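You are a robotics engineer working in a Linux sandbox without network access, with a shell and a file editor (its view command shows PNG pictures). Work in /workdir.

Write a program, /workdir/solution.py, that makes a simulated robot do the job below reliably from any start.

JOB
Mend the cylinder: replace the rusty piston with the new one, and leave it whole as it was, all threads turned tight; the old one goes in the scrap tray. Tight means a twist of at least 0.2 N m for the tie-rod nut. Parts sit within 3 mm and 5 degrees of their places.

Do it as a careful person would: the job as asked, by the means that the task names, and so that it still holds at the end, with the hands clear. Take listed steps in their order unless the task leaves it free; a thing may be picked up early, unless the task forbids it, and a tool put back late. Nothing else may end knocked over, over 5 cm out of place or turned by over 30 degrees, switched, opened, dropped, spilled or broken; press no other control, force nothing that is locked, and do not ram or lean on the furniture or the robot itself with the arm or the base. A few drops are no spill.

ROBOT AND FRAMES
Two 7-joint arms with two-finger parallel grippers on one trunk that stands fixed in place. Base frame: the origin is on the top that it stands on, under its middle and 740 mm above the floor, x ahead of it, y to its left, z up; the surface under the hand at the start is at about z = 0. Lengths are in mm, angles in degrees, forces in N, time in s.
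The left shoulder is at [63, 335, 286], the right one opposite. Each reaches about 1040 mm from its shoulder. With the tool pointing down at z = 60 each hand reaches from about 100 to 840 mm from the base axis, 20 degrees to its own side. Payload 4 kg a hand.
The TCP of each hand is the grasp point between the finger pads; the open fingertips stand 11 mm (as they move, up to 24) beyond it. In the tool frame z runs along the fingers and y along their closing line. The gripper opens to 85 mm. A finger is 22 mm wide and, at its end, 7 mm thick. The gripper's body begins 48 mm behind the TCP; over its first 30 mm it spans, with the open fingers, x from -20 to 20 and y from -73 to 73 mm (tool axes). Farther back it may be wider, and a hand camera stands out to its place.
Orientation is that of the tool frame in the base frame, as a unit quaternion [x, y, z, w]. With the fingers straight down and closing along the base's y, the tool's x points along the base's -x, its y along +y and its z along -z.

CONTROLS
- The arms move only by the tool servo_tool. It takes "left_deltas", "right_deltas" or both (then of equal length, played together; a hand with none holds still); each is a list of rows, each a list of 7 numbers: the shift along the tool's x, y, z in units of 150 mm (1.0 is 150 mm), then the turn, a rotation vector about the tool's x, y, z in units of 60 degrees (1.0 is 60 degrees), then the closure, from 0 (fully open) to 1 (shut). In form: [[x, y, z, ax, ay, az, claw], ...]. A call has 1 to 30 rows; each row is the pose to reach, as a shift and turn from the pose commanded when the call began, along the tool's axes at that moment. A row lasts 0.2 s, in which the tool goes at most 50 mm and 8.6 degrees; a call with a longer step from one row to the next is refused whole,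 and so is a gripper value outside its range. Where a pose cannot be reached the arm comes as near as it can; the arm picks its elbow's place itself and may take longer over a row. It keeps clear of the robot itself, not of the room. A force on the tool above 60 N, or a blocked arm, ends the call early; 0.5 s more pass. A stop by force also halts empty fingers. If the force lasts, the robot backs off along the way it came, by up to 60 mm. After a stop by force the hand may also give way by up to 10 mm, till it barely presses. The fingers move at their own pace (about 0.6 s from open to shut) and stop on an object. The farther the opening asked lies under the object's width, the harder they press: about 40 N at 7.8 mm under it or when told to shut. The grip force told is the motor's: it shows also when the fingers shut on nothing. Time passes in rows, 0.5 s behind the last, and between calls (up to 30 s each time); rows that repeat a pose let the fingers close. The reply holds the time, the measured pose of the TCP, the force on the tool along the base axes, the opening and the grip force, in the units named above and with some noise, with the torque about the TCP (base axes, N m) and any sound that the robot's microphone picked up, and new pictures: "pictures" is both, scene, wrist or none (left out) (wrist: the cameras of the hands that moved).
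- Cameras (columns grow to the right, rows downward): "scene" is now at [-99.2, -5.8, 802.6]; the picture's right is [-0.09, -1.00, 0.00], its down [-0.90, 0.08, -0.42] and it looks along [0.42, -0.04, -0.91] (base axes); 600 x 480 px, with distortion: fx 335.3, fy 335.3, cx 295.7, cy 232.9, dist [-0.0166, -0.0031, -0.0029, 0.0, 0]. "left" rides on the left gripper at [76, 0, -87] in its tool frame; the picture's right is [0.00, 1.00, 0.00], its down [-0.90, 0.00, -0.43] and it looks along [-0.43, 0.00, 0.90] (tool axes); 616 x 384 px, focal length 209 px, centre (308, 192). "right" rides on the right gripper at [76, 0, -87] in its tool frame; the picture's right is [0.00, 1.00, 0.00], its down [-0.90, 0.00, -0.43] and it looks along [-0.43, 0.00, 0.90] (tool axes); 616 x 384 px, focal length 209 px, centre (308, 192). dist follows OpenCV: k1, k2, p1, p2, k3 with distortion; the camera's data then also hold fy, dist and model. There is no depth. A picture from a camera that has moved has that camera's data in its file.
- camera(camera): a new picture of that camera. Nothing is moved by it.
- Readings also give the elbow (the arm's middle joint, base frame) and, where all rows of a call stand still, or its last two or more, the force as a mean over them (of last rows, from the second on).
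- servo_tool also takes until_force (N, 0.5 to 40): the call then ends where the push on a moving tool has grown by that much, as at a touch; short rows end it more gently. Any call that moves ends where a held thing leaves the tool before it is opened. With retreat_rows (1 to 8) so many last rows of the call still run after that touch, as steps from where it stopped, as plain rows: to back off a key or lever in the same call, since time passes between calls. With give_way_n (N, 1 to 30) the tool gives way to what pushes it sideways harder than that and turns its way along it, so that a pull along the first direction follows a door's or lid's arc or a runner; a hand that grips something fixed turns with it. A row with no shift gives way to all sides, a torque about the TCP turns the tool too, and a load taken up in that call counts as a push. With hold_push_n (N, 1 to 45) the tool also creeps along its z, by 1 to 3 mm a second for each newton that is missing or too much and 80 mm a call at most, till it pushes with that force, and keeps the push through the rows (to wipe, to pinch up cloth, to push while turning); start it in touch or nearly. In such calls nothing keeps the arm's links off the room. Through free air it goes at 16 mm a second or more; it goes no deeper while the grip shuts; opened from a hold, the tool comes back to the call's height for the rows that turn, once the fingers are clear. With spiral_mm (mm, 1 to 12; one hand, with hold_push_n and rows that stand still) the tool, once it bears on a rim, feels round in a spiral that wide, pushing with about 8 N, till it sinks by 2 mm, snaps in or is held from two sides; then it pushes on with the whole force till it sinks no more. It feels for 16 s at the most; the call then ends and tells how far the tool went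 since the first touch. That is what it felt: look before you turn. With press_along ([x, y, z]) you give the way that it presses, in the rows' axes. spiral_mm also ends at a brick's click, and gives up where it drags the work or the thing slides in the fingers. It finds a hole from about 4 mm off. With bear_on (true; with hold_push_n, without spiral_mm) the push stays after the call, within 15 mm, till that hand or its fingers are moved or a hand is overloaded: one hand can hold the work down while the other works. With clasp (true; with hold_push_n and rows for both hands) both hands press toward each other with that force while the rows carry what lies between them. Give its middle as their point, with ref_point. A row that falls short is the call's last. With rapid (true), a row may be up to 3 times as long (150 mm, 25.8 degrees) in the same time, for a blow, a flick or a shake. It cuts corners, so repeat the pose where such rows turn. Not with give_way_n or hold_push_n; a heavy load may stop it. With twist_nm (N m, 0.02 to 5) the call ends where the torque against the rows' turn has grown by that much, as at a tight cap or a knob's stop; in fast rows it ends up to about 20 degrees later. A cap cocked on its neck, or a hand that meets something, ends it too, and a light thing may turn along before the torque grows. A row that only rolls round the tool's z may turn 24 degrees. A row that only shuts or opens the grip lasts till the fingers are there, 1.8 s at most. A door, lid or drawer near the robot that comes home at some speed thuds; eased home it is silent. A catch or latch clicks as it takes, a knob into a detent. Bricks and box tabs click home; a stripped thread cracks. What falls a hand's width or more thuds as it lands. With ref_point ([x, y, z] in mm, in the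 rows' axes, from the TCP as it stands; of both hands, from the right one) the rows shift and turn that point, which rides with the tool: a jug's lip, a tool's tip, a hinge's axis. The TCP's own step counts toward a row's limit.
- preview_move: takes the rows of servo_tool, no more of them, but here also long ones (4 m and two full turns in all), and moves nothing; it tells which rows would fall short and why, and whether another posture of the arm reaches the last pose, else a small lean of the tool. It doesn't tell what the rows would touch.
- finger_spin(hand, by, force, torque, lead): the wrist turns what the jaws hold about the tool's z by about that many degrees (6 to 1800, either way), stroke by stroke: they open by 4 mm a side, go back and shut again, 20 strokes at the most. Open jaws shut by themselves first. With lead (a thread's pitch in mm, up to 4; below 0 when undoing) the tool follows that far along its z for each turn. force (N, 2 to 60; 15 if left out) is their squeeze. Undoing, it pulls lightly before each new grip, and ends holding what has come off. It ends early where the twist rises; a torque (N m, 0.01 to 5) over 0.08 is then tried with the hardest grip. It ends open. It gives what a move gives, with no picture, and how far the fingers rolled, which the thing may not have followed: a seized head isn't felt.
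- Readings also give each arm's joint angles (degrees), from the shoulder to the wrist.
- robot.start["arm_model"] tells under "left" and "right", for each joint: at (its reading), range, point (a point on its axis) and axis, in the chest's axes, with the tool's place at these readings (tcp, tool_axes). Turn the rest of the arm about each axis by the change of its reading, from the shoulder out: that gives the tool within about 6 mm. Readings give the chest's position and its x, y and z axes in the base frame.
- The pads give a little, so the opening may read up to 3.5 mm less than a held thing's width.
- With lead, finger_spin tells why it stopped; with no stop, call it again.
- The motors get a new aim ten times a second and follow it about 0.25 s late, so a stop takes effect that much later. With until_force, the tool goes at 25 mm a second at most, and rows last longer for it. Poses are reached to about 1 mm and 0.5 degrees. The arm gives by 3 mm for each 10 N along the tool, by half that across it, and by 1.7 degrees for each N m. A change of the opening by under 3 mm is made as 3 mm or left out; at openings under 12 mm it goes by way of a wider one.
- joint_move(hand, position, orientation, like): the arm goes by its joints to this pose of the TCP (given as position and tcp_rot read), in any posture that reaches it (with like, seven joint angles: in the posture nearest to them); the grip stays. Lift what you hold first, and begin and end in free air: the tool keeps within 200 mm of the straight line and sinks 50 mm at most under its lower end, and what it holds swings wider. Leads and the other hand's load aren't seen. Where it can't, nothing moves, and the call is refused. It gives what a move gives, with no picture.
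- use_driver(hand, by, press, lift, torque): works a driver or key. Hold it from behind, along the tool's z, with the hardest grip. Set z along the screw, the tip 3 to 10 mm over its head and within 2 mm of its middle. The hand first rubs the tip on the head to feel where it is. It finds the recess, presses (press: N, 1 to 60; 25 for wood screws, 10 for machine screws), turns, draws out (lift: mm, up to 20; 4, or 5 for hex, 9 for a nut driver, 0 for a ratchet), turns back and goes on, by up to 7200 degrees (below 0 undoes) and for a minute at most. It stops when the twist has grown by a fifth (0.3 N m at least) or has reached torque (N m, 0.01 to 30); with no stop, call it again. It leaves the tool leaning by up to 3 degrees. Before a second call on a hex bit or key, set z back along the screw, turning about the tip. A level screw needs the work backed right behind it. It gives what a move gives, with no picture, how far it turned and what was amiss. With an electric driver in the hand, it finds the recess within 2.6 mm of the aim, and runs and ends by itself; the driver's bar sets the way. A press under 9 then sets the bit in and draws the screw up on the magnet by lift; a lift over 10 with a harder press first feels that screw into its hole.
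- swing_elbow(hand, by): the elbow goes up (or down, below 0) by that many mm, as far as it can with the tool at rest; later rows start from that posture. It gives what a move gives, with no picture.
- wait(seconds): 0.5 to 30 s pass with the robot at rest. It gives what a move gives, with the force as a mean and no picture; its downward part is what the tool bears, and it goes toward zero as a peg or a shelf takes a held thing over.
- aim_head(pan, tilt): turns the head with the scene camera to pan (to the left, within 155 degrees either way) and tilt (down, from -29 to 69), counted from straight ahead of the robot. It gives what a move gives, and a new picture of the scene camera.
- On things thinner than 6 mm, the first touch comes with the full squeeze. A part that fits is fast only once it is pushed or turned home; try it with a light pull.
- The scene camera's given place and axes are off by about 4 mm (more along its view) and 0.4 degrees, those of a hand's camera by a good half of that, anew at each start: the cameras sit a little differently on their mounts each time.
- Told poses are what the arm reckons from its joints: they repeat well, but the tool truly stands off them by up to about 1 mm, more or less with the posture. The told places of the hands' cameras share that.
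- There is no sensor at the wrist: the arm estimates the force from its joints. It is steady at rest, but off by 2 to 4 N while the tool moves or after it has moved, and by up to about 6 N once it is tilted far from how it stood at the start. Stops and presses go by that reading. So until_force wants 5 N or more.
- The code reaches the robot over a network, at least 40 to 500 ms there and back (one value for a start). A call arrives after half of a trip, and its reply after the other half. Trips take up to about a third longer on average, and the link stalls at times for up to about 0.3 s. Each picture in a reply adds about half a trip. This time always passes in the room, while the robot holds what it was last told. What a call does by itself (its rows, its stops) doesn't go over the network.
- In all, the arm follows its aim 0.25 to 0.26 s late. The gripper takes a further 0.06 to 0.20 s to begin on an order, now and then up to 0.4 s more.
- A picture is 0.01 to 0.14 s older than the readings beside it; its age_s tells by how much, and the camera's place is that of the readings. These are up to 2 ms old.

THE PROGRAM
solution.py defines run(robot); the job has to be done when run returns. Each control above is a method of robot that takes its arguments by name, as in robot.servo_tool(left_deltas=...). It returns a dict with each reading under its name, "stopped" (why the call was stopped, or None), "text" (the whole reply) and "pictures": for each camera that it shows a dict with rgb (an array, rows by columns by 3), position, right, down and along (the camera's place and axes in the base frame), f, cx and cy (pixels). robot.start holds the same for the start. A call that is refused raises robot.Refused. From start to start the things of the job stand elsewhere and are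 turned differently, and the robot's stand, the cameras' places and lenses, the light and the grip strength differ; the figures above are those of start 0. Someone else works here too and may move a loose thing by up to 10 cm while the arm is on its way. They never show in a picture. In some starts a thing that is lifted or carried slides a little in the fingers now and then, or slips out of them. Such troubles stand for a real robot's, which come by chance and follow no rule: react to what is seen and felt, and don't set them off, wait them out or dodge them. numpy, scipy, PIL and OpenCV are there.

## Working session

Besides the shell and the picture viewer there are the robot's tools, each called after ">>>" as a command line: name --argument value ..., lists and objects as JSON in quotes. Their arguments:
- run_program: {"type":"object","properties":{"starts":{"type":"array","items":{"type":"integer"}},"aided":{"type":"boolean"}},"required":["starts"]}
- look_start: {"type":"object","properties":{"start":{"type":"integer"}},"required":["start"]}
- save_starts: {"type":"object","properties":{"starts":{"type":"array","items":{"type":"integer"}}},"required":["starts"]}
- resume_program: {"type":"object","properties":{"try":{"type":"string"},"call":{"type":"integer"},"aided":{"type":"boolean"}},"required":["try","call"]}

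Start 0 reads:
time_s: 0.0
left_position: [542.9, -23.1, 281.4]
left_tcp_rot: [0.0, 1.0, 0.0, 0.0]
left_ft_force: [0.0, 0.0, 0.0]
left_moment: [0.0, 0.0, 0.0]
left_grip_width: 85.2
left_grip_force: 0.0
left_joint angles: [31.4, 43.2, -12.1, 48.1, 8.2, 89.4, 139.6]
left_elbow: [308.0, 185.0, 594.0]
right_position: [403.2, -364.6, 346.2]
right_tcp_rot: [0.001, 1.0, 0.0, 0.001]
right_ft_force: [0.0, 0.0, 0.0]
right_moment: [0.0, 0.0, 0.0]
right_grip_width: 85.2
right_grip_force: 0.1
right_joint angles: [110.0, -35.6, 74.9, 95.9, 34.4, 93.8, 144.2]
right_elbow: [152.1, -552.0, 631.1]
chest position: [0.1, 0.2, 285.7]
chest axes: [[1.0, 0.0004, 0.0], [-0.0004, 1.0, 0.0], [0.0, 0.0, 1.0]]
head pan, tilt: [-5.4, 65.1]
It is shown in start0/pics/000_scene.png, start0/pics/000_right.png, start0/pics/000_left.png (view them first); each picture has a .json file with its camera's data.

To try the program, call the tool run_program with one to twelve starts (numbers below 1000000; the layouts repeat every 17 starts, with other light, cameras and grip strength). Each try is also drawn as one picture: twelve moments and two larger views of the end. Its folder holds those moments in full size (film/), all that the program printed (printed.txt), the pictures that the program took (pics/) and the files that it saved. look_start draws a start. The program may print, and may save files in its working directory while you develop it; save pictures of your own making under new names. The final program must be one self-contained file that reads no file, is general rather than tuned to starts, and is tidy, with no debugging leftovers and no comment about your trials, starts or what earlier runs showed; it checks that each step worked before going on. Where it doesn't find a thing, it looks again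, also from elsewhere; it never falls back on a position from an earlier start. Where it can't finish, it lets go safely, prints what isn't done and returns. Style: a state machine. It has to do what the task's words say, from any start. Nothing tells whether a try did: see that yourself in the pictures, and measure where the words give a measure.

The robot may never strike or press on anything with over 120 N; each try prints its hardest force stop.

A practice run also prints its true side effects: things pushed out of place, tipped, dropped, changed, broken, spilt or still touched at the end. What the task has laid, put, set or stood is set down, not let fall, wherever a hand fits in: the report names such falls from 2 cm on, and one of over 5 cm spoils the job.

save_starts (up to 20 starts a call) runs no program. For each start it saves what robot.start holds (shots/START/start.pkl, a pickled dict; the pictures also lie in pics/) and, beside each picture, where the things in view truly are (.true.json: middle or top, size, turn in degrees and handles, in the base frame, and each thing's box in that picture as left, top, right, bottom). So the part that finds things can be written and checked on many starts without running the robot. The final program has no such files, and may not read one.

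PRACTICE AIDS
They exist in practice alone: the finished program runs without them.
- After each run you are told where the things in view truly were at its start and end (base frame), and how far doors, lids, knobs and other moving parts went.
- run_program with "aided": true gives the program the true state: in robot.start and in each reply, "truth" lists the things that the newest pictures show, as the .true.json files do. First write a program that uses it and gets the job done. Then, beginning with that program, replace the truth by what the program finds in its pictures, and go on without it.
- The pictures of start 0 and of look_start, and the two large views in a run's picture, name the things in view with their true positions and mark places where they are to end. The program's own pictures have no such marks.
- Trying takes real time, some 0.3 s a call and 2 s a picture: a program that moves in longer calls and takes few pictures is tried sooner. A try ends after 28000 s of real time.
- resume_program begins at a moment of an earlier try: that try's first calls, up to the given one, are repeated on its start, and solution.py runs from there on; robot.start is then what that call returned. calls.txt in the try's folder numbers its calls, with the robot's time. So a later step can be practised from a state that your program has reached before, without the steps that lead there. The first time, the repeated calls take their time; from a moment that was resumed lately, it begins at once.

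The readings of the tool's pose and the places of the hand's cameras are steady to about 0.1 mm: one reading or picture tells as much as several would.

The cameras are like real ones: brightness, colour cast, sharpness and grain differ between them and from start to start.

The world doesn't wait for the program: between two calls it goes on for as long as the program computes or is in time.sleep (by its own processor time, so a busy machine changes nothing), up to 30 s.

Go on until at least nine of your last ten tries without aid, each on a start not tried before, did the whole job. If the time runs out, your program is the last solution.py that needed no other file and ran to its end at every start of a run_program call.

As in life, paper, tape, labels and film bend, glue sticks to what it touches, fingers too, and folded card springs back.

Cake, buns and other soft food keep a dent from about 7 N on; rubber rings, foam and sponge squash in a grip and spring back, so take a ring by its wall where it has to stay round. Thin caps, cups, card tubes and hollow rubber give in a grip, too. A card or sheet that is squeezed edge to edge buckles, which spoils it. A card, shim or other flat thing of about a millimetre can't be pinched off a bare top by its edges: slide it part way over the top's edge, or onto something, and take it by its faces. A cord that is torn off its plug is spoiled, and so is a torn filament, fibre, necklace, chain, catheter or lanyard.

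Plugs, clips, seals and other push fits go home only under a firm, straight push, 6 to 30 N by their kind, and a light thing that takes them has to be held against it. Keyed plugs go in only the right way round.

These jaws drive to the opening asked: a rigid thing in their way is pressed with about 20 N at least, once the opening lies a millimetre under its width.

```bash
cd /workdir; ls -laR . | head -50; cat start0/pics/*.json; nproc; free -g; python3 -c "import cv2, scipy, numpy; print(cv2.__version__, scipy.__version__, numpy.__version__)"
```

```text
.:
total 16
drwxr-xr-x  4 agent agent 4096 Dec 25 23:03 .
drwxr-xr-x 22 root  root  4096 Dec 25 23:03 ..
drwxr-xr-x  2 agent agent 4096 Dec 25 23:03 pics
drwxr-xr-x  3 agent agent 4096 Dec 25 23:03 start0

./pics:
total 8
drwxr-xr-x 2 agent agent 4096 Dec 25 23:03 .
drwxr-xr-x 4 agent agent 4096 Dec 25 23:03 ..

./start0:
total 12
drwxr-xr-x 3 agent agent 4096 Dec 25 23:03 .
drwxr-xr-x 4 agent agent 4096 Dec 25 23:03 ..
drwxr-xr-x 2 agent agent 4096 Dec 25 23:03 pics

./start0/pics:
total 1148
drwxr-xr-x 2 agent agent   4096 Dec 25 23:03 .
drwxr-xr-x 3 agent agent   4096 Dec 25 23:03 ..
-rw-r--r-- 1 agent agent    192 Jan  1  1970 000_left.json
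-rw-r--r-- 1 agent agent 364898 Jan  1  1970 000_left.png
-rw-r--r-- 1 agent agent    194 Jan  1  1970 000_right.json
-rw-r--r-- 1 agent agent 324567 Jan  1  1970 000_right.png
-rw-r--r-- 1 agent agent    271 Jan  1  1970 000_scene.json
-rw-r--r-- 1 agent agent 456909 Jan  1  1970 000_scene.png
{"position": [467.5, -23.3, 368.4], "right": [0.0006, 1.0, -0.0001], "down": [0.903, -0.0004, 0.4297], "along": [0.4297, -0.0003, -0.903], "f": 209.2, "cx": 308.0, "cy": 192.0, "age_s": 0.027}{"position": [326.7, -364.8, 433.1], "right": [0.0024, 1.0, -0.0003], "down": [0.9023, -0.002, 0.4311], "along": [0.4311, -0.0013, -0.9023], "f": 209.2, "cx": 308.0, "cy": 192.0, "age_s": 0.016}{"position": [-99.2, -5.8, 802.6], "right": [-0.093, -0.9957, 0.0], "down": [-0.9034, 0.0844, -0.4203], "along": [0.4185, -0.0391, -0.9074], "f": 335.3, "cx": 295.7, "cy": 232.9, "fy": 335.3, "dist": [-0.0166, -0.0031, -0.0029, 0.0, 0], "model": "radial", "age_s": 0.046}2
               total        used        free      shared  buff/cache   available
Mem:               3           0           3           0           0           3
Swap:              0           0           0
4.12.0 1.16.1 2.3.5
```

View /workdir/start0/pics/000_scene.png

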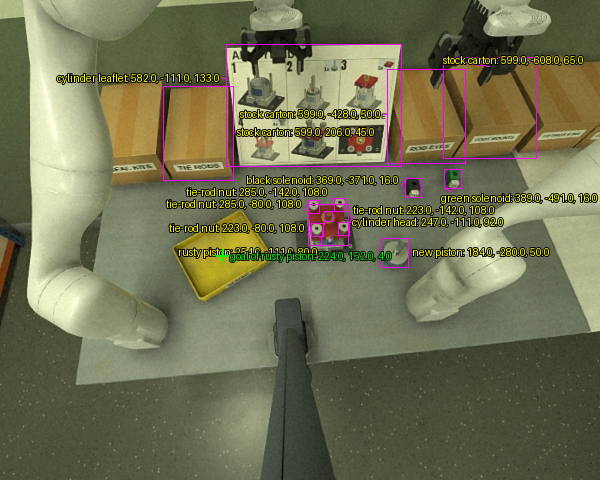

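View /workdir/start0/pics/000_right.png

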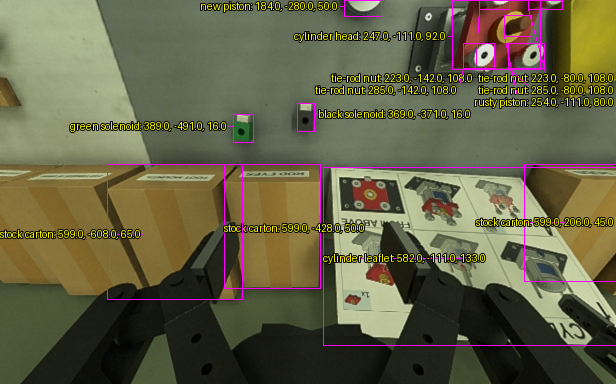

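View /workdir/start0/pics/000_left.png

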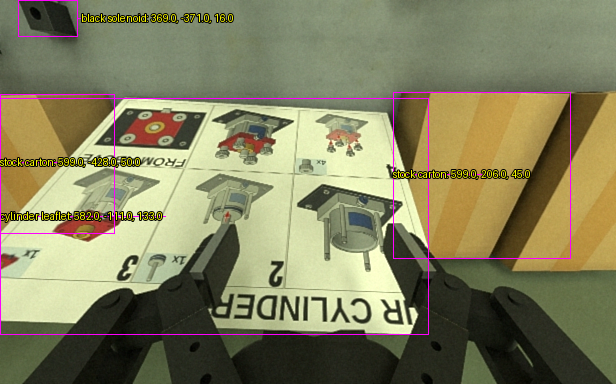

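>>> save_starts --starts '[0,1,2,3,4,5,6,7,8,9,10,11,12,13,14,15,16]'

```text
shots/0: start.pkl, pics/000_scene.true.json, pics/000_right.true.json, pics/000_left.true.json
shots/1: start.pkl, pics/000_scene.true.json, pics/000_right.true.json, pics/000_left.true.json
shots/2: start.pkl, pics/000_scene.true.json, pics/000_right.true.json, pics/000_left.true.json
shots/3: start.pkl, pics/000_scene.true.json, pics/000_right.true.json, pics/000_left.true.json
shots/4: start.pkl, pics/000_scene.true.json, pics/000_right.true.json, pics/000_left.true.json
shots/5: start.pkl, pics/000_scene.true.json, pics/000_right.true.json, pics/000_left.true.json
shots/6: start.pkl, pics/000_scene.true.json, pics/000_right.true.json, pics/000_left.true.json
shots/7: start.pkl, pics/000_scene.true.json, pics/000_right.true.json, pics/000_left.true.json
shots/8: start.pkl, pics/000_scene.true.json, pics/000_right.true.json, pics/000_left.true.json
shots/9: start.pkl, pics/000_scene.true.json, pics/000_right.true.json, pics/000_left.true.json
shots/10: start.pkl, pics/000_scene.true.json, pics/000_right.true.json, pics/000_left.true.json
shots/11: start.pkl, pics/000_scene.true.json, pics/000_right.true.json, pics/000_left.true.json
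shots/12: start.pkl, pics/000_scene.true.json, pics/000_right.true.json, pics/000_left.true.json
shots/13: start.pkl, pics/000_scene.true.json, pics/000_right.true.json, pics/000_left.true.json
shots/14: start.pkl, pics/000_scene.true.json, pics/000_right.true.json, pics/000_left.true.json
shots/15: start.pkl, pics/000_scene.true.json, pics/000_right.true.json, pics/000_left.true.json
shots/16: start.pkl, pics/000_scene.true.json, pics/000_right.true.json, pics/000_left.true.json
```

```bash
cd /workdir; ls shots/0 shots/0/pics; cat shots/0/pics/000_scene.true.json; echo; python3 -c "
import pickle
d=pickle.load(open('shots/0/start.pkl','rb'))
for k,v in d.items():
    if k=='pictures':
        for c,p in v.items(): print(c,{a:(b.shape if hasattr(b,'shape') else b) for a,b in p.items()})
    else: print(k,repr(v))
"
```

```text
shots/0:
pics
start.pkl

shots/0/pics:
000_left.json
000_left.png
000_left.true.json
000_right.json
000_right.png
000_right.true.json
000_scene.json
000_scene.png
000_scene.true.json
{"time_s": 0.0, "things": [{"name": "new piston", "centre": [184.0, -280.0, 50.0], "size": [62.0, 62.0, 100.0], "yaw": 142.0, "tilt": 0, "foot_top_z": [0.0, 100.0], "box": [381, 238, 408, 267]}, {"name": "cylinder head", "centre": [247.0, -111.0, 92.0], "size": [84.0, 98.0, 36.0], "yaw": -90.0, "tilt": 0, "foot_top_z": [74.0, 110.0], "box": [308, 204, 348, 245]}, {"name": "tie-rod nut", "centre": [223.0, -80.0, 108.0], "size": [25.0, 25.0, 28.0], "yaw": -90.0, "tilt": 0, "foot_top_z": [94.0, 122.0], "box": [311, 223, 323, 236]}, {"name": "tie-rod nut", "centre": [223.0, -142.0, 108.0], "size": [25.0, 25.0, 28.0], "yaw": -90.0, "tilt": 0, "foot_top_z": [94.0, 122.0], "box": [338, 222, 349, 235]}, {"name": "tie-rod nut", "centre": [285.0, -80.0, 108.0], "size": [25.0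, 25.0, 28.0], "yaw": -90.0, "tilt": 0, "foot_top_z": [94.0, 122.0], "box": [308, 200, 319, 213]}, {"name": "tie-rod nut", "centre": [285.0, -142.0, 108.0], "size": [25.0, 25.0, 28.0], "yaw": -90.0, "tilt": 0, "foot_top_z": [94.0, 122.0], "box": [334, 198, 345, 211]}, {"name": "rusty piston", "centre": [254.0, -111.0, 80.0], "size": [62.0, 62.0, 100.0], "yaw": -90.0, "tilt": 0, "foot_top_z": [30.0, 130.0], "box": [324, 211, 332, 221]}, {"name": "scrap tray", "top": [224.0, 152.0, 4.0], "size": [192.0, 152.0], "yaw": -62.0}, {"name": "cylinder leaflet", "centre": [582.0, -111.0, 133.0], "size": [420.0, 193.0, 265.0], "yaw": -93.0, "tilt": 0, "foot_top_z": [0.0, 265.0], "box": [226, 44, 401, 166]}, {"name": "black solenoid", "centre": [369.0, -371.0, 16.0], "size": [30.0, 46.0, 32.0], "yaw": -93.0, "tilt": 0, "foot_top_z": [0.0, 32.0], "box": [405, 178, 421, 197]}, {"name": "stock carton", "centre": [599.0, 206.0, 45.0], "size": [170.0, 260.0, 90.0], "yaw": -91.0, "tilt": 0, "foot_top_z": [0.0, 90.0], "box": [163, 86, 233, 180]}, {"name": "green solenoid", "centre": [389.0, -491.0, 16.0], "size": [30.0, 46.0, 32.0], "yaw": -99.0, "tilt": 0, "foot_top_z": [0.0, 32.0], "box": [444, 169, 461, 188]}, {"name": "stock carton", "centre": [599.0, -428.0, 50.0], "size": [170.0, 260.0, 100.0], "yaw": -89.0, "tilt": 0, "foot_top_z": [0.0, 100.0], "box": [387, 69, 465, 163]}, {"name": "stock carton", "centre": [599.0, -608.0, 65.0], "size": [170.0, 260.0, 130.0], "yaw": -90.0, "tilt": 0, "foot_top_z": [0.0, 130.0], "box": [443, 57, 536, 158]}]}
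stopped None
text 'time_s: 0.0\nleft_position: [542.9, -23.1, 281.4]\nleft_tcp_rot: [0.0, 1.0, 0.0, 0.0]\nleft_ft_force: [0.0, 0.0, 0.0]\nleft_moment: [0.0, 0.0, 0.0]\nleft_grip_width: 85.2\nleft_grip_force: 0.0\nleft_joint angles: [31.4, 43.2, -12.1, 48.1, 8.2, 89.4, 139.6]\nleft_elbow: [308.0, 185.0, 594.0]\nright_position: [403.2, -364.6, 346.2]\nright_tcp_rot: [0.001, 1.0, 0.0, 0.001]\nright_ft_force: [0.0, 0.0, 0.0]\nright_moment: [0.0, 0.0, 0.0]\nright_grip_width: 85.2\nright_grip_force: 0.1\nright_joint angles: [110.0, -35.6, 74.9, 95.9, 34.4, 93.8, 144.2]\nright_elbow: [152.1, -552.0, 631.1]\nchest position: [0.1, 0.2, 285.7]\nchest axes: [[1.0, 0.0004, 0.0], [-0.0004, 1.0, 0.0], [0.0, 0.0, 1.0]]\nhead pan, tilt: [-5.4, 65.1]'
time_s 0.0
left_position [542.9, -23.1, 281.4]
left_tcp_rot [0.0, 1.0, 0.0, 0.0]
left_ft_force [0.0, 0.0, 0.0]
left_moment [0.0, 0.0, 0.0]
left_grip_width 85.2
left_grip_force 0.0
left_joint angles [31.4, 43.2, -12.1, 48.1, 8.2, 89.4, 139.6]
left_elbow [308.0, 185.0, 594.0]
right_position [403.2, -364.6, 346.2]
right_tcp_rot [0.001, 1.0, 0.0, 0.001]
right_ft_force [0.0, 0.0, 0.0]
right_moment [0.0, 0.0, 0.0]
right_grip_width 85.2
right_grip_force 0.1
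right_joint angles [110.0, -35.6, 74.9, 95.9, 34.4, 93.8, 144.2]
right_elbow [152.1, -552.0, 631.1]
chest position [0.1, 0.2, 285.7]
chest axes [[1.0, 0.0004, 0.0], [-0.0004, 1.0, 0.0], [0.0, 0.0, 1.0]]
head pan, tilt [-5.4, 65.1]
scene {'position': (3,), 'right': (3,), 'down': (3,), 'along': (3,), 'f': 335.3, 'cx': 295.7, 'cy': 232.9, 'fy': 335.3, 'dist': (5,), 'model': 'radial', 'age_s': 0.046, 'rgb': (480, 600, 3)}
right {'position': (3,), 'right': (3,), 'down': (3,), 'along': (3,), 'f': 209.2, 'cx': 308.0, 'cy': 192.0, 'age_s': 0.016, 'rgb': (384, 616, 3)}
left {'position': (3,), 'right': (3,), 'down': (3,), 'along': (3,), 'f': 209.2, 'cx': 308.0, 'cy': 192.0, 'age_s': 0.027, 'rgb': (384, 616, 3)}
arm_model {'left': {'at': [31.41, 43.18, -12.06, 48.13, 8.2, 89.36, 139.64], 'range': [[-175.0, 175.0], [-126.0, 126.0], [-175.0, 175.0], [2.0, 145.0], [-175.0, 175.0], [-117.0, 117.0], [-175.0, 175.0]], 'point': [[60.0, 330.0, -128.3], [62.8, 334.6, 0.0], [189.0, 265.0, 153.4], [307.8, 185.2, 307.8], [462.5, 45.4, 306.2], [543.1, -23.3, 305.0], [542.9, -23.5, 137.5]], 'axis': [[0.0, 0.0, -1.0], [0.5211, 0.8535, 0.0], [0.5841, -0.3566, 0.7292], [0.6397, 0.7552, -0.143], [0.7619, -0.6476, -0.0117], [0.6476, 0.762, -0.0004], [-0.0007, 0.0, -1.0]], 'slides': [False, False, False, False, False, False, False], 'tcp': [542.8, -23.5, -4.5], 'tool_axes': [[-1.0, -0.0001, 0.0007], [-0.0001, 1.0, 0.0], [-0.0007, 0.0, -1.0]]}, 'right': {'at': [109.96, -35.65, 74.9, 95.94, 34.36, 93.8, 144.19], 'range': [[-175.0, 175.0], [-126.0, 126.0], [-175.0, 175.0], [2.0, 145.0], [-175.0, 175.0], [-117.0, 117.0], [-175.0, 175.0]], 'point': [[60.0, -330.0, -128.3], [65.1, -328.2, 0.0], [112.9, -441.2, 171.0], [151.5, -552.3, 345.5], [317.1, -426.8, 363.1], [402.8, -365.0, 370.2], [402.8, -364.8, 202.7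]], 'axis': [[0.0, 0.0, 1.0], [-0.9399, -0.3414, 0.0], [-0.199, 0.5478, -0.8126], [-0.5127, 0.6484, 0.5627], [-0.8101, -0.5825, -0.067], [-0.5837, 0.8119, -0.0006], [-0.0009, 0.0, 1.0]], 'slides': [False, False, False, False, False, False, False], 'tcp': [403.0, -364.8, 60.7], 'tool_axes': [[-1.0, 0.0018, -0.0009], [0.0018, 1.0, 0.0], [0.0009, 0.0, -1.0]]}}
```

```bash
cd /workdir; python3 -c "
import json,pickle
for s in range(17):
    T={}
    d=pickle.load(open(f'shots/{s}/start.pkl','rb'))
    print('---',s,d['left_position'],d['right_position'],d['head pan, tilt'],d['chest position'], d['left_tcp_rot'], d['right_tcp_rot'])
    t=json.load(open(f'shots/{s}/pics/000_scene.true.json'))
    for th in t['things']:
        if th['name'] in('stock carton',): continue
        print('  ',th['name'],th.get('centre',th.get('top')),th['size'],th['yaw'])
"
python3 -c "
from PIL import Image
import numpy as np
ims=[Image.open(f'/workdir/shots/{s}/pics/000_scene.png').convert('RGB') for s in range(17)]
for k in range(3):
    W=Image.new('RGB',(1800,960))
    for i,im in enumerate(ims[k*6:k*6+6]): W.paste(im,((i%3)*600,(i//3)*480))
    W.save(f'/tmp/m{k}.png')
"
```

```text
--- 0 [542.9, -23.1, 281.4] [403.2, -364.6, 346.2] [-5.4, 65.1] [0.1, 0.2, 285.7] [0.0, 1.0, 0.0, 0.0] [0.001, 1.0, 0.0, 0.001]
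   new piston [184.0, -280.0, 50.0] [62.0, 62.0, 100.0] 142.0
   cylinder head [247.0, -111.0, 92.0] [84.0, 98.0, 36.0] -90.0
   tie-rod nut [223.0, -80.0, 108.0] [25.0, 25.0, 28.0] -90.0
   tie-rod nut [223.0, -142.0, 108.0] [25.0, 25.0, 28.0] -90.0
   tie-rod nut [285.0, -80.0, 108.0] [25.0, 25.0, 28.0] -90.0
   tie-rod nut [285.0, -142.0, 108.0] [25.0, 25.0, 28.0] -90.0
   rusty piston [254.0, -111.0, 80.0] [62.0, 62.0, 100.0] -90.0
   scrap tray [224.0, 152.0, 4.0] [192.0, 152.0] -62.0
   cylinder leaflet [582.0, -111.0, 133.0] [420.0, 193.0, 265.0] -93.0
   black solenoid [369.0, -371.0, 16.0] [30.0, 46.0, 32.0] -93.0
   green solenoid [389.0, -491.0, 16.0] [30.0, 46.0, 32.0] -99.0
--- 1 [456.4, -56.4, 374.0] [440.8, -477.4, 289.3] [-10.0, 63.6] [-0.2, 0.1, 285.9] [0.0, 1.0, 0.0, 0.0] [0.0, 1.0, 0.0, 0.001]
   new piston [242.0, -326.0, 50.0] [62.0, 62.0, 100.0] 109.0
   cylinder head [247.0, -161.0, 92.0] [84.0, 98.0, 36.0] -90.0
   tie-rod nut [223.0, -130.0, 108.0] [25.0, 25.0, 28.0] -90.0
   tie-rod nut [223.0, -192.0, 108.0] [25.0, 25.0, 28.0] -90.0
   tie-rod nut [285.0, -130.0, 108.0] [25.0, 25.0, 28.0] -90.0
   tie-rod nut [285.0, -192.0, 108.0] [25.0, 25.0, 28.0] -90.0
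   rusty piston [254.0, -161.0, 80.0] [62.0, 62.0, 100.0] -90.0
   scrap tray [265.0, 108.0, 4.0] [192.0, 152.0] -105.0
   green solenoid [389.0, -541.0, 16.0] [30.0, 46.0, 32.0] -99.0
   black solenoid [369.0, -421.0, 16.0] [30.0, 46.0, 32.0] -93.0
   cylinder leaflet [548.0, -161.0, 133.0] [420.0, 193.0, 265.0] -90.0
   scrap tray [265.0, 108.0, 15.0] [200.0, 160.0, 30.0] -105.0
--- 2 [345.1, 523.2, 366.6] [375.8, 0.9, 286.4] [8.2, 61.7] [0.2, -0.1, 285.9] [-0.001, 1.0, 0.0, 0.0] [0.001, 1.0, 0.0, 0.0]
   new piston [171.0, 392.0, 50.0] [62.0, 62.0, 100.0] 16.0
   cylinder head [153.0, 211.0, 92.0] [84.0, 98.0, 36.0] 90.0
   tie-rod nut [177.0, 180.0, 108.0] [25.0, 25.0, 28.0] 90.0
   tie-rod nut [177.0, 242.0, 108.0] [25.0, 25.0, 28.0] 90.0
   tie-rod nut [115.0, 180.0, 108.0] [25.0, 25.0, 28.0] 90.0
   tie-rod nut [115.0, 242.0, 108.0] [25.0, 25.0, 28.0] 90.0
   rusty piston [146.0, 211.0, 80.0] [62.0, 62.0, 100.0] 90.0
   scrap tray [183.0, -94.0, 4.0] [192.0, 152.0] 54.0
   scrap tray [183.0, -94.0, 15.0] [200.0, 160.0, 30.0] 54.0
--- 3 [427.6, 458.4, 386.0] [375.2, -25.3, 347.2] [30.3, 63.5] [0.1, 0.0, 285.9] [0.0, 1.0, 0.0, 0.0] [0.0, 1.0, 0.001, 0.0]
   new piston [384.0, 25.0, 50.0] [62.0, 62.0, 100.0] -171.0
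   cylinder head [247.0, 39.0, 92.0] [84.0, 98.0, 36.0] -90.0
   tie-rod nut [223.0, 70.0, 108.0] [25.0, 25.0, 28.0] -90.0
   tie-rod nut [223.0, 8.0, 108.0] [25.0, 25.0, 28.0] -90.0
   tie-rod nut [285.0, 70.0, 108.0] [25.0, 25.0, 28.0] -90.0
   tie-rod nut [285.0, 8.0, 108.0] [25.0, 25.0, 28.0] -90.0
   rusty piston [254.0, 39.0, 80.0] [62.0, 62.0, 100.0] -90.0
   scrap tray [274.0, 376.0, 4.0] [192.0, 152.0] -127.0
   cylinder leaflet [541.0, 40.0, 133.0] [420.0, 193.0, 265.0] -89.0
   black solenoid [369.0, -221.0, 16.0] [30.0, 46.0, 32.0] -93.0
   scrap tray [274.0, 376.0, 15.0] [200.0, 160.0, 30.0] -127.0
--- 4 [538.7, 66.4, 332.6] [467.5, -277.1, 359.0] [-7.4, 68.8] [0.0, -0.1, 286.0] [0.0, 1.0, 0.0, 0.0] [0.0, 1.0, 0.0, 0.001]
   new piston [369.0, -108.0, 50.0] [62.0, 62.0, 100.0] -109.0
   cylinder head [247.0, -111.0, 92.0] [84.0, 98.0, 36.0] -90.0
   tie-rod nut [223.0, -80.0, 108.0] [25.0, 25.0, 28.0] -90.0
   tie-rod nut [223.0, -142.0, 108.0] [25.0, 25.0, 28.0] -90.0
   tie-rod nut [285.0, -80.0, 108.0] [25.0, 25.0, 28.0] -90.0
   tie-rod nut [285.0, -142.0, 108.0] [25.0, 25.0, 28.0] -90.0
   rusty piston [254.0, -111.0, 80.0] [62.0, 62.0, 100.0] -90.0
   scrap tray [193.0, 120.0, 4.0] [192.0, 152.0] -126.0
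   cylinder leaflet [573.0, -111.0, 133.0] [420.0, 193.0, 265.0] -87.0
   black solenoid [369.0, -371.0, 16.0] [30.0, 46.0, 32.0] -93.0
   green solenoid [389.0, -491.0, 16.0] [30.0, 46.0, 32.0] -99.0
--- 5 [543.2, 12.1, 300.7] [367.2, -277.0, 324.1] [-9.9, 64.7] [0.1, -0.1, 285.8] [0.0, 1.0, 0.0, 0.0] [0.0, 1.0, 0.0, 0.0]
   new piston [356.0, -35.0, 50.0] [62.0, 62.0, 100.0] 1.0
   cylinder head [247.0, -161.0, 92.0] [84.0, 98.0, 36.0] -90.0
   tie-rod nut [223.0, -130.0, 108.0] [25.0, 25.0, 28.0] -90.0
   tie-rod nut [223.0, -192.0, 108.0] [25.0, 25.0, 28.0] -90.0
   tie-rod nut [285.0, -130.0, 108.0] [25.0, 25.0, 28.0] -90.0
   tie-rod nut [285.0, -192.0, 108.0] [25.0, 25.0, 28.0] -90.0
   rusty piston [254.0, -161.0, 80.0] [62.0, 62.0, 100.0] -90.0
   scrap tray [185.0, 169.0, 4.0] [192.0, 152.0] -90.0
   cylinder leaflet [529.0, -160.0, 133.0] [420.0, 193.0, 265.0] -92.0
   black solenoid [369.0, -421.0, 16.0] [30.0, 46.0, 32.0] -93.0
   green solenoid [389.0, -541.0, 16.0] [30.0, 46.0, 32.0] -99.0
--- 6 [367.3, 275.7, 353.7] [373.2, -47.3, 357.9] [30.3, 65.5] [0.1, -0.2, 285.9] [0.0, 1.0, 0.0, 0.0] [0.0, 1.0, 0.0, 0.0]
   new piston [108.0, -124.0, 50.0] [62.0, 62.0, 100.0] 68.0
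   cylinder head [197.0, 39.0, 92.0] [84.0, 98.0, 36.0] -90.0
   tie-rod nut [173.0, 70.0, 108.0] [25.0, 25.0, 28.0] -90.0
   tie-rod nut [173.0, 8.0, 108.0] [25.0, 25.0, 28.0] -90.0
   tie-rod nut [235.0, 70.0, 108.0] [25.0, 25.0, 28.0] -90.0
   tie-rod nut [235.0, 8.0, 108.0] [25.0, 25.0, 28.0] -90.0
   rusty piston [204.0, 39.0, 80.0] [62.0, 62.0, 100.0] -90.0
   scrap tray [220.0, 299.0, 4.0] [192.0, 152.0] -96.0
   cylinder leaflet [511.0, 39.0, 133.0] [420.0, 193.0, 265.0] -92.0
   scrap tray [220.0, 299.0, 15.0] [200.0, 160.0, 30.0] -96.0
   black solenoid [319.0, -221.0, 16.0] [30.0, 46.0, 32.0] -93.0
--- 7 [368.5, 75.7, 363.1] [437.9, -321.7, 312.1] [-0.6, 66.4] [0.2, 0.0, 286.0] [0.0, 1.0, 0.0, 0.0] [0.0, 1.0, 0.0, 0.0]
   new piston [299.0, -286.0, 50.0] [62.0, 62.0, 100.0] 129.0
   cylinder head [247.0, -111.0, 92.0] [84.0, 98.0, 36.0] -90.0
   tie-rod nut [223.0, -80.0, 108.0] [25.0, 25.0, 28.0] -90.0
   tie-rod nut [223.0, -142.0, 108.0] [25.0, 25.0, 28.0] -90.0
   tie-rod nut [285.0, -80.0, 108.0] [25.0, 25.0, 28.0] -90.0
   tie-rod nut [285.0, -142.0, 108.0] [25.0, 25.0, 28.0] -90.0
   rusty piston [254.0, -111.0, 80.0] [62.0, 62.0, 100.0] -90.0
   scrap tray [227.0, 198.0, 4.0] [192.0, 152.0] -77.0
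   black solenoid [369.0, -371.0, 16.0] [30.0, 46.0, 32.0] -93.0
   cylinder leaflet [570.0, -114.0, 133.0] [420.0, 193.0, 265.0] -91.0
   green solenoid [389.0, -491.0, 16.0] [30.0, 46.0, 32.0] -99.0
   scrap tray [227.0, 198.0, 15.0] [200.0, 160.0, 30.0] -77.0
--- 8 [459.5, -16.7, 391.5] [467.2, -545.5, 293.9] [-10.7, 66.5] [-0.1, -0.2, 285.8] [-0.001, 1.0, 0.0, 0.0] [0.0, 1.0, 0.0, 0.0]
   new piston [242.0, -370.0, 50.0] [62.0, 62.0, 100.0] 86.0
   cylinder head [247.0, -161.0, 92.0] [84.0, 98.0, 36.0] -90.0
   tie-rod nut [223.0, -130.0, 108.0] [25.0, 25.0, 28.0] -90.0
   tie-rod nut [223.0, -192.0, 108.0] [25.0, 25.0, 28.0] -90.0
   tie-rod nut [285.0, -130.0, 108.0] [25.0, 25.0, 28.0] -90.0
   tie-rod nut [285.0, -192.0, 108.0] [25.0, 25.0, 28.0] -90.0
   rusty piston [254.0, -161.0, 80.0] [62.0, 62.0, 100.0] -90.0
   scrap tray [180.0, 54.0, 4.0] [192.0, 152.0] -103.0
   green solenoid [389.0, -541.0, 16.0] [30.0, 46.0, 32.0] -99.0
   black solenoid [369.0, -421.0, 16.0] [30.0, 46.0, 32.0] -93.0
   cylinder leaflet [548.0, -161.0, 133.0] [420.0, 193.0, 265.0] -90.0
--- 9 [459.5, -23.2, 391.5] [442.0, -480.2, 308.4] [-21.2, 65.0] [0.1, -0.0, 285.8] [0.0, 1.0, -0.001, 0.0] [-0.001, 1.0, 0.0, 0.0]
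   new piston [359.0, -107.0, 50.0] [62.0, 62.0, 100.0] 142.0
   cylinder head [247.0, -211.0, 92.0] [84.0, 98.0, 36.0] -90.0
   tie-rod nut [223.0, -180.0, 108.0] [25.0, 25.0, 28.0] -90.0
   tie-rod nut [223.0, -242.0, 108.0] [25.0, 25.0, 28.0] -90.0
   tie-rod nut [285.0, -180.0, 108.0] [25.0, 25.0, 28.0] -90.0
   tie-rod nut [285.0, -242.0, 108.0] [25.0, 25.0, 28.0] -90.0
   rusty piston [254.0, -211.0, 80.0] [62.0, 62.0, 100.0] -90.0
   scrap tray [165.0, 74.0, 4.0] [192.0, 152.0] -79.0
   black solenoid [369.0, -471.0, 16.0] [30.0, 46.0, 32.0] -93.0
   green solenoid [389.0, -591.0, 16.0] [30.0, 46.0, 32.0] -99.0
   cylinder leaflet [543.0, -212.0, 133.0] [420.0, 193.0, 265.0] -92.0
--- 10 [398.2, 229.5, 370.2] [438.6, -139.2, 347.4] [17.7, 66.6] [-0.2, 0.1, 285.8] [0.0, 1.0, 0.0, 0.0] [0.0, 1.0, 0.0, 0.0]
   new piston [137.0, -231.0, 50.0] [62.0, 62.0, 100.0] 143.0
   cylinder head [247.0, -11.0, 92.0] [84.0, 98.0, 36.0] -90.0
   tie-rod nut [223.0, 20.0, 108.0] [25.0, 25.0, 28.0] -90.0
   tie-rod nut [223.0, -42.0, 108.0] [25.0, 25.0, 28.0] -90.0
   tie-rod nut [285.0, 20.0, 108.0] [25.0, 25.0, 28.0] -90.0
   tie-rod nut [285.0, -42.0, 108.0] [25.0, 25.0, 28.0] -90.0
   rusty piston [254.0, -11.0, 80.0] [62.0, 62.0, 100.0] -90.0
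   scrap tray [259.0, 308.0, 4.0] [192.0, 152.0] -54.0
   cylinder leaflet [548.0, -11.0, 133.0] [420.0, 193.0, 265.0] -90.0
   black solenoid [369.0, -271.0, 16.0] [30.0, 46.0, 32.0] -93.0
   scrap tray [259.0, 308.0, 15.0] [200.0, 160.0, 30.0] -54.0
   green solenoid [389.0, -391.0, 16.0] [30.0, 46.0, 32.0] -99.0
--- 11 [542.9, 21.1, 288.0] [371.4, -271.7, 341.8] [-1.4, 67.8] [0.2, -0.0, 286.0] [0.0, 1.0, 0.0, 0.0] [-0.001, 1.0, 0.0, 0.001]
   new piston [96.0, -223.0, 50.0] [62.0, 62.0, 100.0] -8.0
   cylinder head [247.0, -111.0, 92.0] [84.0, 98.0, 36.0] -90.0
   tie-rod nut [223.0, -80.0, 108.0] [25.0, 25.0, 28.0] -90.0
   tie-rod nut [223.0, -142.0, 108.0] [25.0, 25.0, 28.0] -90.0
   tie-rod nut [285.0, -80.0, 108.0] [25.0, 25.0, 28.0] -90.0
   tie-rod nut [285.0, -142.0, 108.0] [25.0, 25.0, 28.0] -90.0
   rusty piston [254.0, -111.0, 80.0] [62.0, 62.0, 100.0] -90.0
   scrap tray [227.0, 234.0, 4.0] [192.0, 152.0] -105.0
   cylinder leaflet [501.0, -111.0, 133.0] [420.0, 193.0, 265.0] -89.0
   black solenoid [369.0, -371.0, 16.0] [30.0, 46.0, 32.0] -93.0
   green solenoid [389.0, -491.0, 16.0] [30.0, 46.0, 32.0] -99.0
--- 12 [422.4, 182.0, 369.2] [418.3, -191.5, 348.6] [4.2, 68.8] [0.1, 0.1, 285.8] [0.0, 1.0, 0.0, 0.0] [0.0, 1.0, 0.001, 0.001]
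   new piston [287.0, -173.0, 50.0] [62.0, 62.0, 100.0] 52.0
   cylinder head [247.0, -11.0, 92.0] [84.0, 98.0, 36.0] -90.0
   tie-rod nut [223.0, 20.0, 108.0] [25.0, 25.0, 28.0] -90.0
   tie-rod nut [223.0, -42.0, 108.0] [25.0, 25.0, 28.0] -90.0
   tie-rod nut [285.0, 20.0, 108.0] [25.0, 25.0, 28.0] -90.0
   tie-rod nut [285.0, -42.0, 108.0] [25.0, 25.0, 28.0] -90.0
   rusty piston [254.0, -11.0, 80.0] [62.0, 62.0, 100.0] -90.0
   scrap tray [297.0, 215.0, 4.0] [192.0, 152.0] -74.0
   cylinder leaflet [548.0, -11.0, 133.0] [420.0, 193.0, 265.0] -90.0
   black solenoid [369.0, -271.0, 16.0] [30.0, 46.0, 32.0] -93.0
   scrap tray [297.0, 215.0, 15.0] [200.0, 160.0, 30.0] -74.0
   green solenoid [389.0, -391.0, 16.0] [30.0, 46.0, 32.0] -99.0
--- 13 [459.7, -8.5, 388.3] [379.1, -499.7, 386.9] [-28.8, 68.8] [0.0, 0.1, 286.0] [0.001, 1.0, 0.0, 0.0] [0.001, 1.0, 0.0, 0.0]
   new piston [215.0, -356.0, 50.0] [62.0, 62.0, 100.0] -142.0
   cylinder head [197.0, -161.0, 92.0] [84.0, 98.0, 36.0] -90.0
   tie-rod nut [173.0, -130.0, 108.0] [25.0, 25.0, 28.0] -90.0
   tie-rod nut [173.0, -192.0, 108.0] [25.0, 25.0, 28.0] -90.0
   tie-rod nut [235.0, -130.0, 108.0] [25.0, 25.0, 28.0] -90.0
   tie-rod nut [235.0, -192.0, 108.0] [25.0, 25.0, 28.0] -90.0
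   rusty piston [204.0, -161.0, 80.0] [62.0, 62.0, 100.0] -90.0
   scrap tray [163.0, 67.0, 4.0] [192.0, 152.0] -99.0
   cylinder leaflet [404.0, -161.0, 133.0] [420.0, 193.0, 265.0] -90.0
   green solenoid [339.0, -541.0, 16.0] [30.0, 46.0, 32.0] -99.0
   black solenoid [319.0, -421.0, 16.0] [30.0, 46.0, 32.0] -93.0
--- 14 [455.8, 57.2, 391.4] [347.7, -300.7, 348.5] [14.2, 59.3] [0.1, 0.1, 285.5] [0.0, 1.0, 0.0, -0.001] [0.0, 1.0, 0.001, 0.0]
   new piston [242.0, -249.0, 50.0] [62.0, 62.0, 100.0] -32.0
   cylinder head [247.0, -111.0, 92.0] [84.0, 98.0, 36.0] -90.0
   tie-rod nut [223.0, -80.0, 108.0] [25.0, 25.0, 28.0] -90.0
   tie-rod nut [223.0, -142.0, 108.0] [25.0, 25.0, 28.0] -90.0
   tie-rod nut [285.0, -80.0, 108.0] [25.0, 25.0, 28.0] -90.0
   tie-rod nut [285.0, -142.0, 108.0] [25.0, 25.0, 28.0] -90.0
   rusty piston [254.0, -111.0, 80.0] [62.0, 62.0, 100.0] -90.0
   scrap tray [238.0, 159.0, 4.0] [192.0, 152.0] -91.0
   black solenoid [369.0, -371.0, 16.0] [30.0, 46.0, 32.0] -93.0
   cylinder leaflet [526.0, -111.0, 133.0] [420.0, 193.0, 265.0] -92.0
   green solenoid [389.0, -491.0, 16.0] [30.0, 46.0, 32.0] -99.0
--- 15 [394.9, 235.5, 370.8] [368.6, -74.9, 373.4] [15.0, 68.8] [0.0, -0.1, 285.7] [-0.001, 1.0, 0.0, 0.0] [-0.001, 1.0, 0.0, -0.001]
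   new piston [71.0, -134.0, 50.0] [62.0, 62.0, 100.0] 11.0
   cylinder head [197.0, -11.0, 92.0] [84.0, 98.0, 36.0] -90.0
   tie-rod nut [173.0, 20.0, 108.0] [25.0, 25.0, 28.0] -90.0
   tie-rod nut [173.0, -42.0, 108.0] [25.0, 25.0, 28.0] -90.0
   tie-rod nut [235.0, 20.0, 108.0] [25.0, 25.0, 28.0] -90.0
   tie-rod nut [235.0, -42.0, 108.0] [25.0, 25.0, 28.0] -90.0
   rusty piston [204.0, -11.0, 80.0] [62.0, 62.0, 100.0] -90.0
   scrap tray [239.0, 324.0, 4.0] [192.0, 152.0] -115.0
   cylinder leaflet [517.0, -11.0, 133.0] [420.0, 193.0, 265.0] -88.0
   scrap tray [239.0, 324.0, 15.0] [200.0, 160.0, 30.0] -115.0
   black solenoid [319.0, -271.0, 16.0] [30.0, 46.0, 32.0] -93.0
--- 16 [401.2, 225.0, 297.2] [428.8, -165.6, 307.5] [3.3, 65.4] [0.1, 0.0, 285.8] [0.0, 1.0, 0.0, 0.001] [0.001, 1.0, 0.0, 0.0]
   new piston [266.0, -208.0, 50.0] [62.0, 62.0, 100.0] -2.0
   cylinder head [247.0, -11.0, 92.0] [84.0, 98.0, 36.0] -90.0
   tie-rod nut [223.0, 20.0, 108.0] [25.0, 25.0, 28.0] -90.0
   tie-rod nut [223.0, -42.0, 108.0] [25.0, 25.0, 28.0] -90.0
   tie-rod nut [285.0, 20.0, 108.0] [25.0, 25.0, 28.0] -90.0
   tie-rod nut [285.0, -42.0, 108.0] [25.0, 25.0, 28.0] -90.0
   rusty piston [254.0, -11.0, 80.0] [62.0, 62.0, 100.0] -90.0
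   scrap tray [237.0, 244.0, 4.0] [192.0, 152.0] -109.0
   cylinder leaflet [553.0, -12.0, 133.0] [420.0, 193.0, 265.0] -89.0
   black solenoid [369.0, -271.0, 16.0] [30.0, 46.0, 32.0] -93.0
   scrap tray [237.0, 244.0, 15.0] [200.0, 160.0, 30.0] -109.0
   green solenoid [389.0, -391.0, 16.0] [30.0, 46.0, 32.0] -99.0
```

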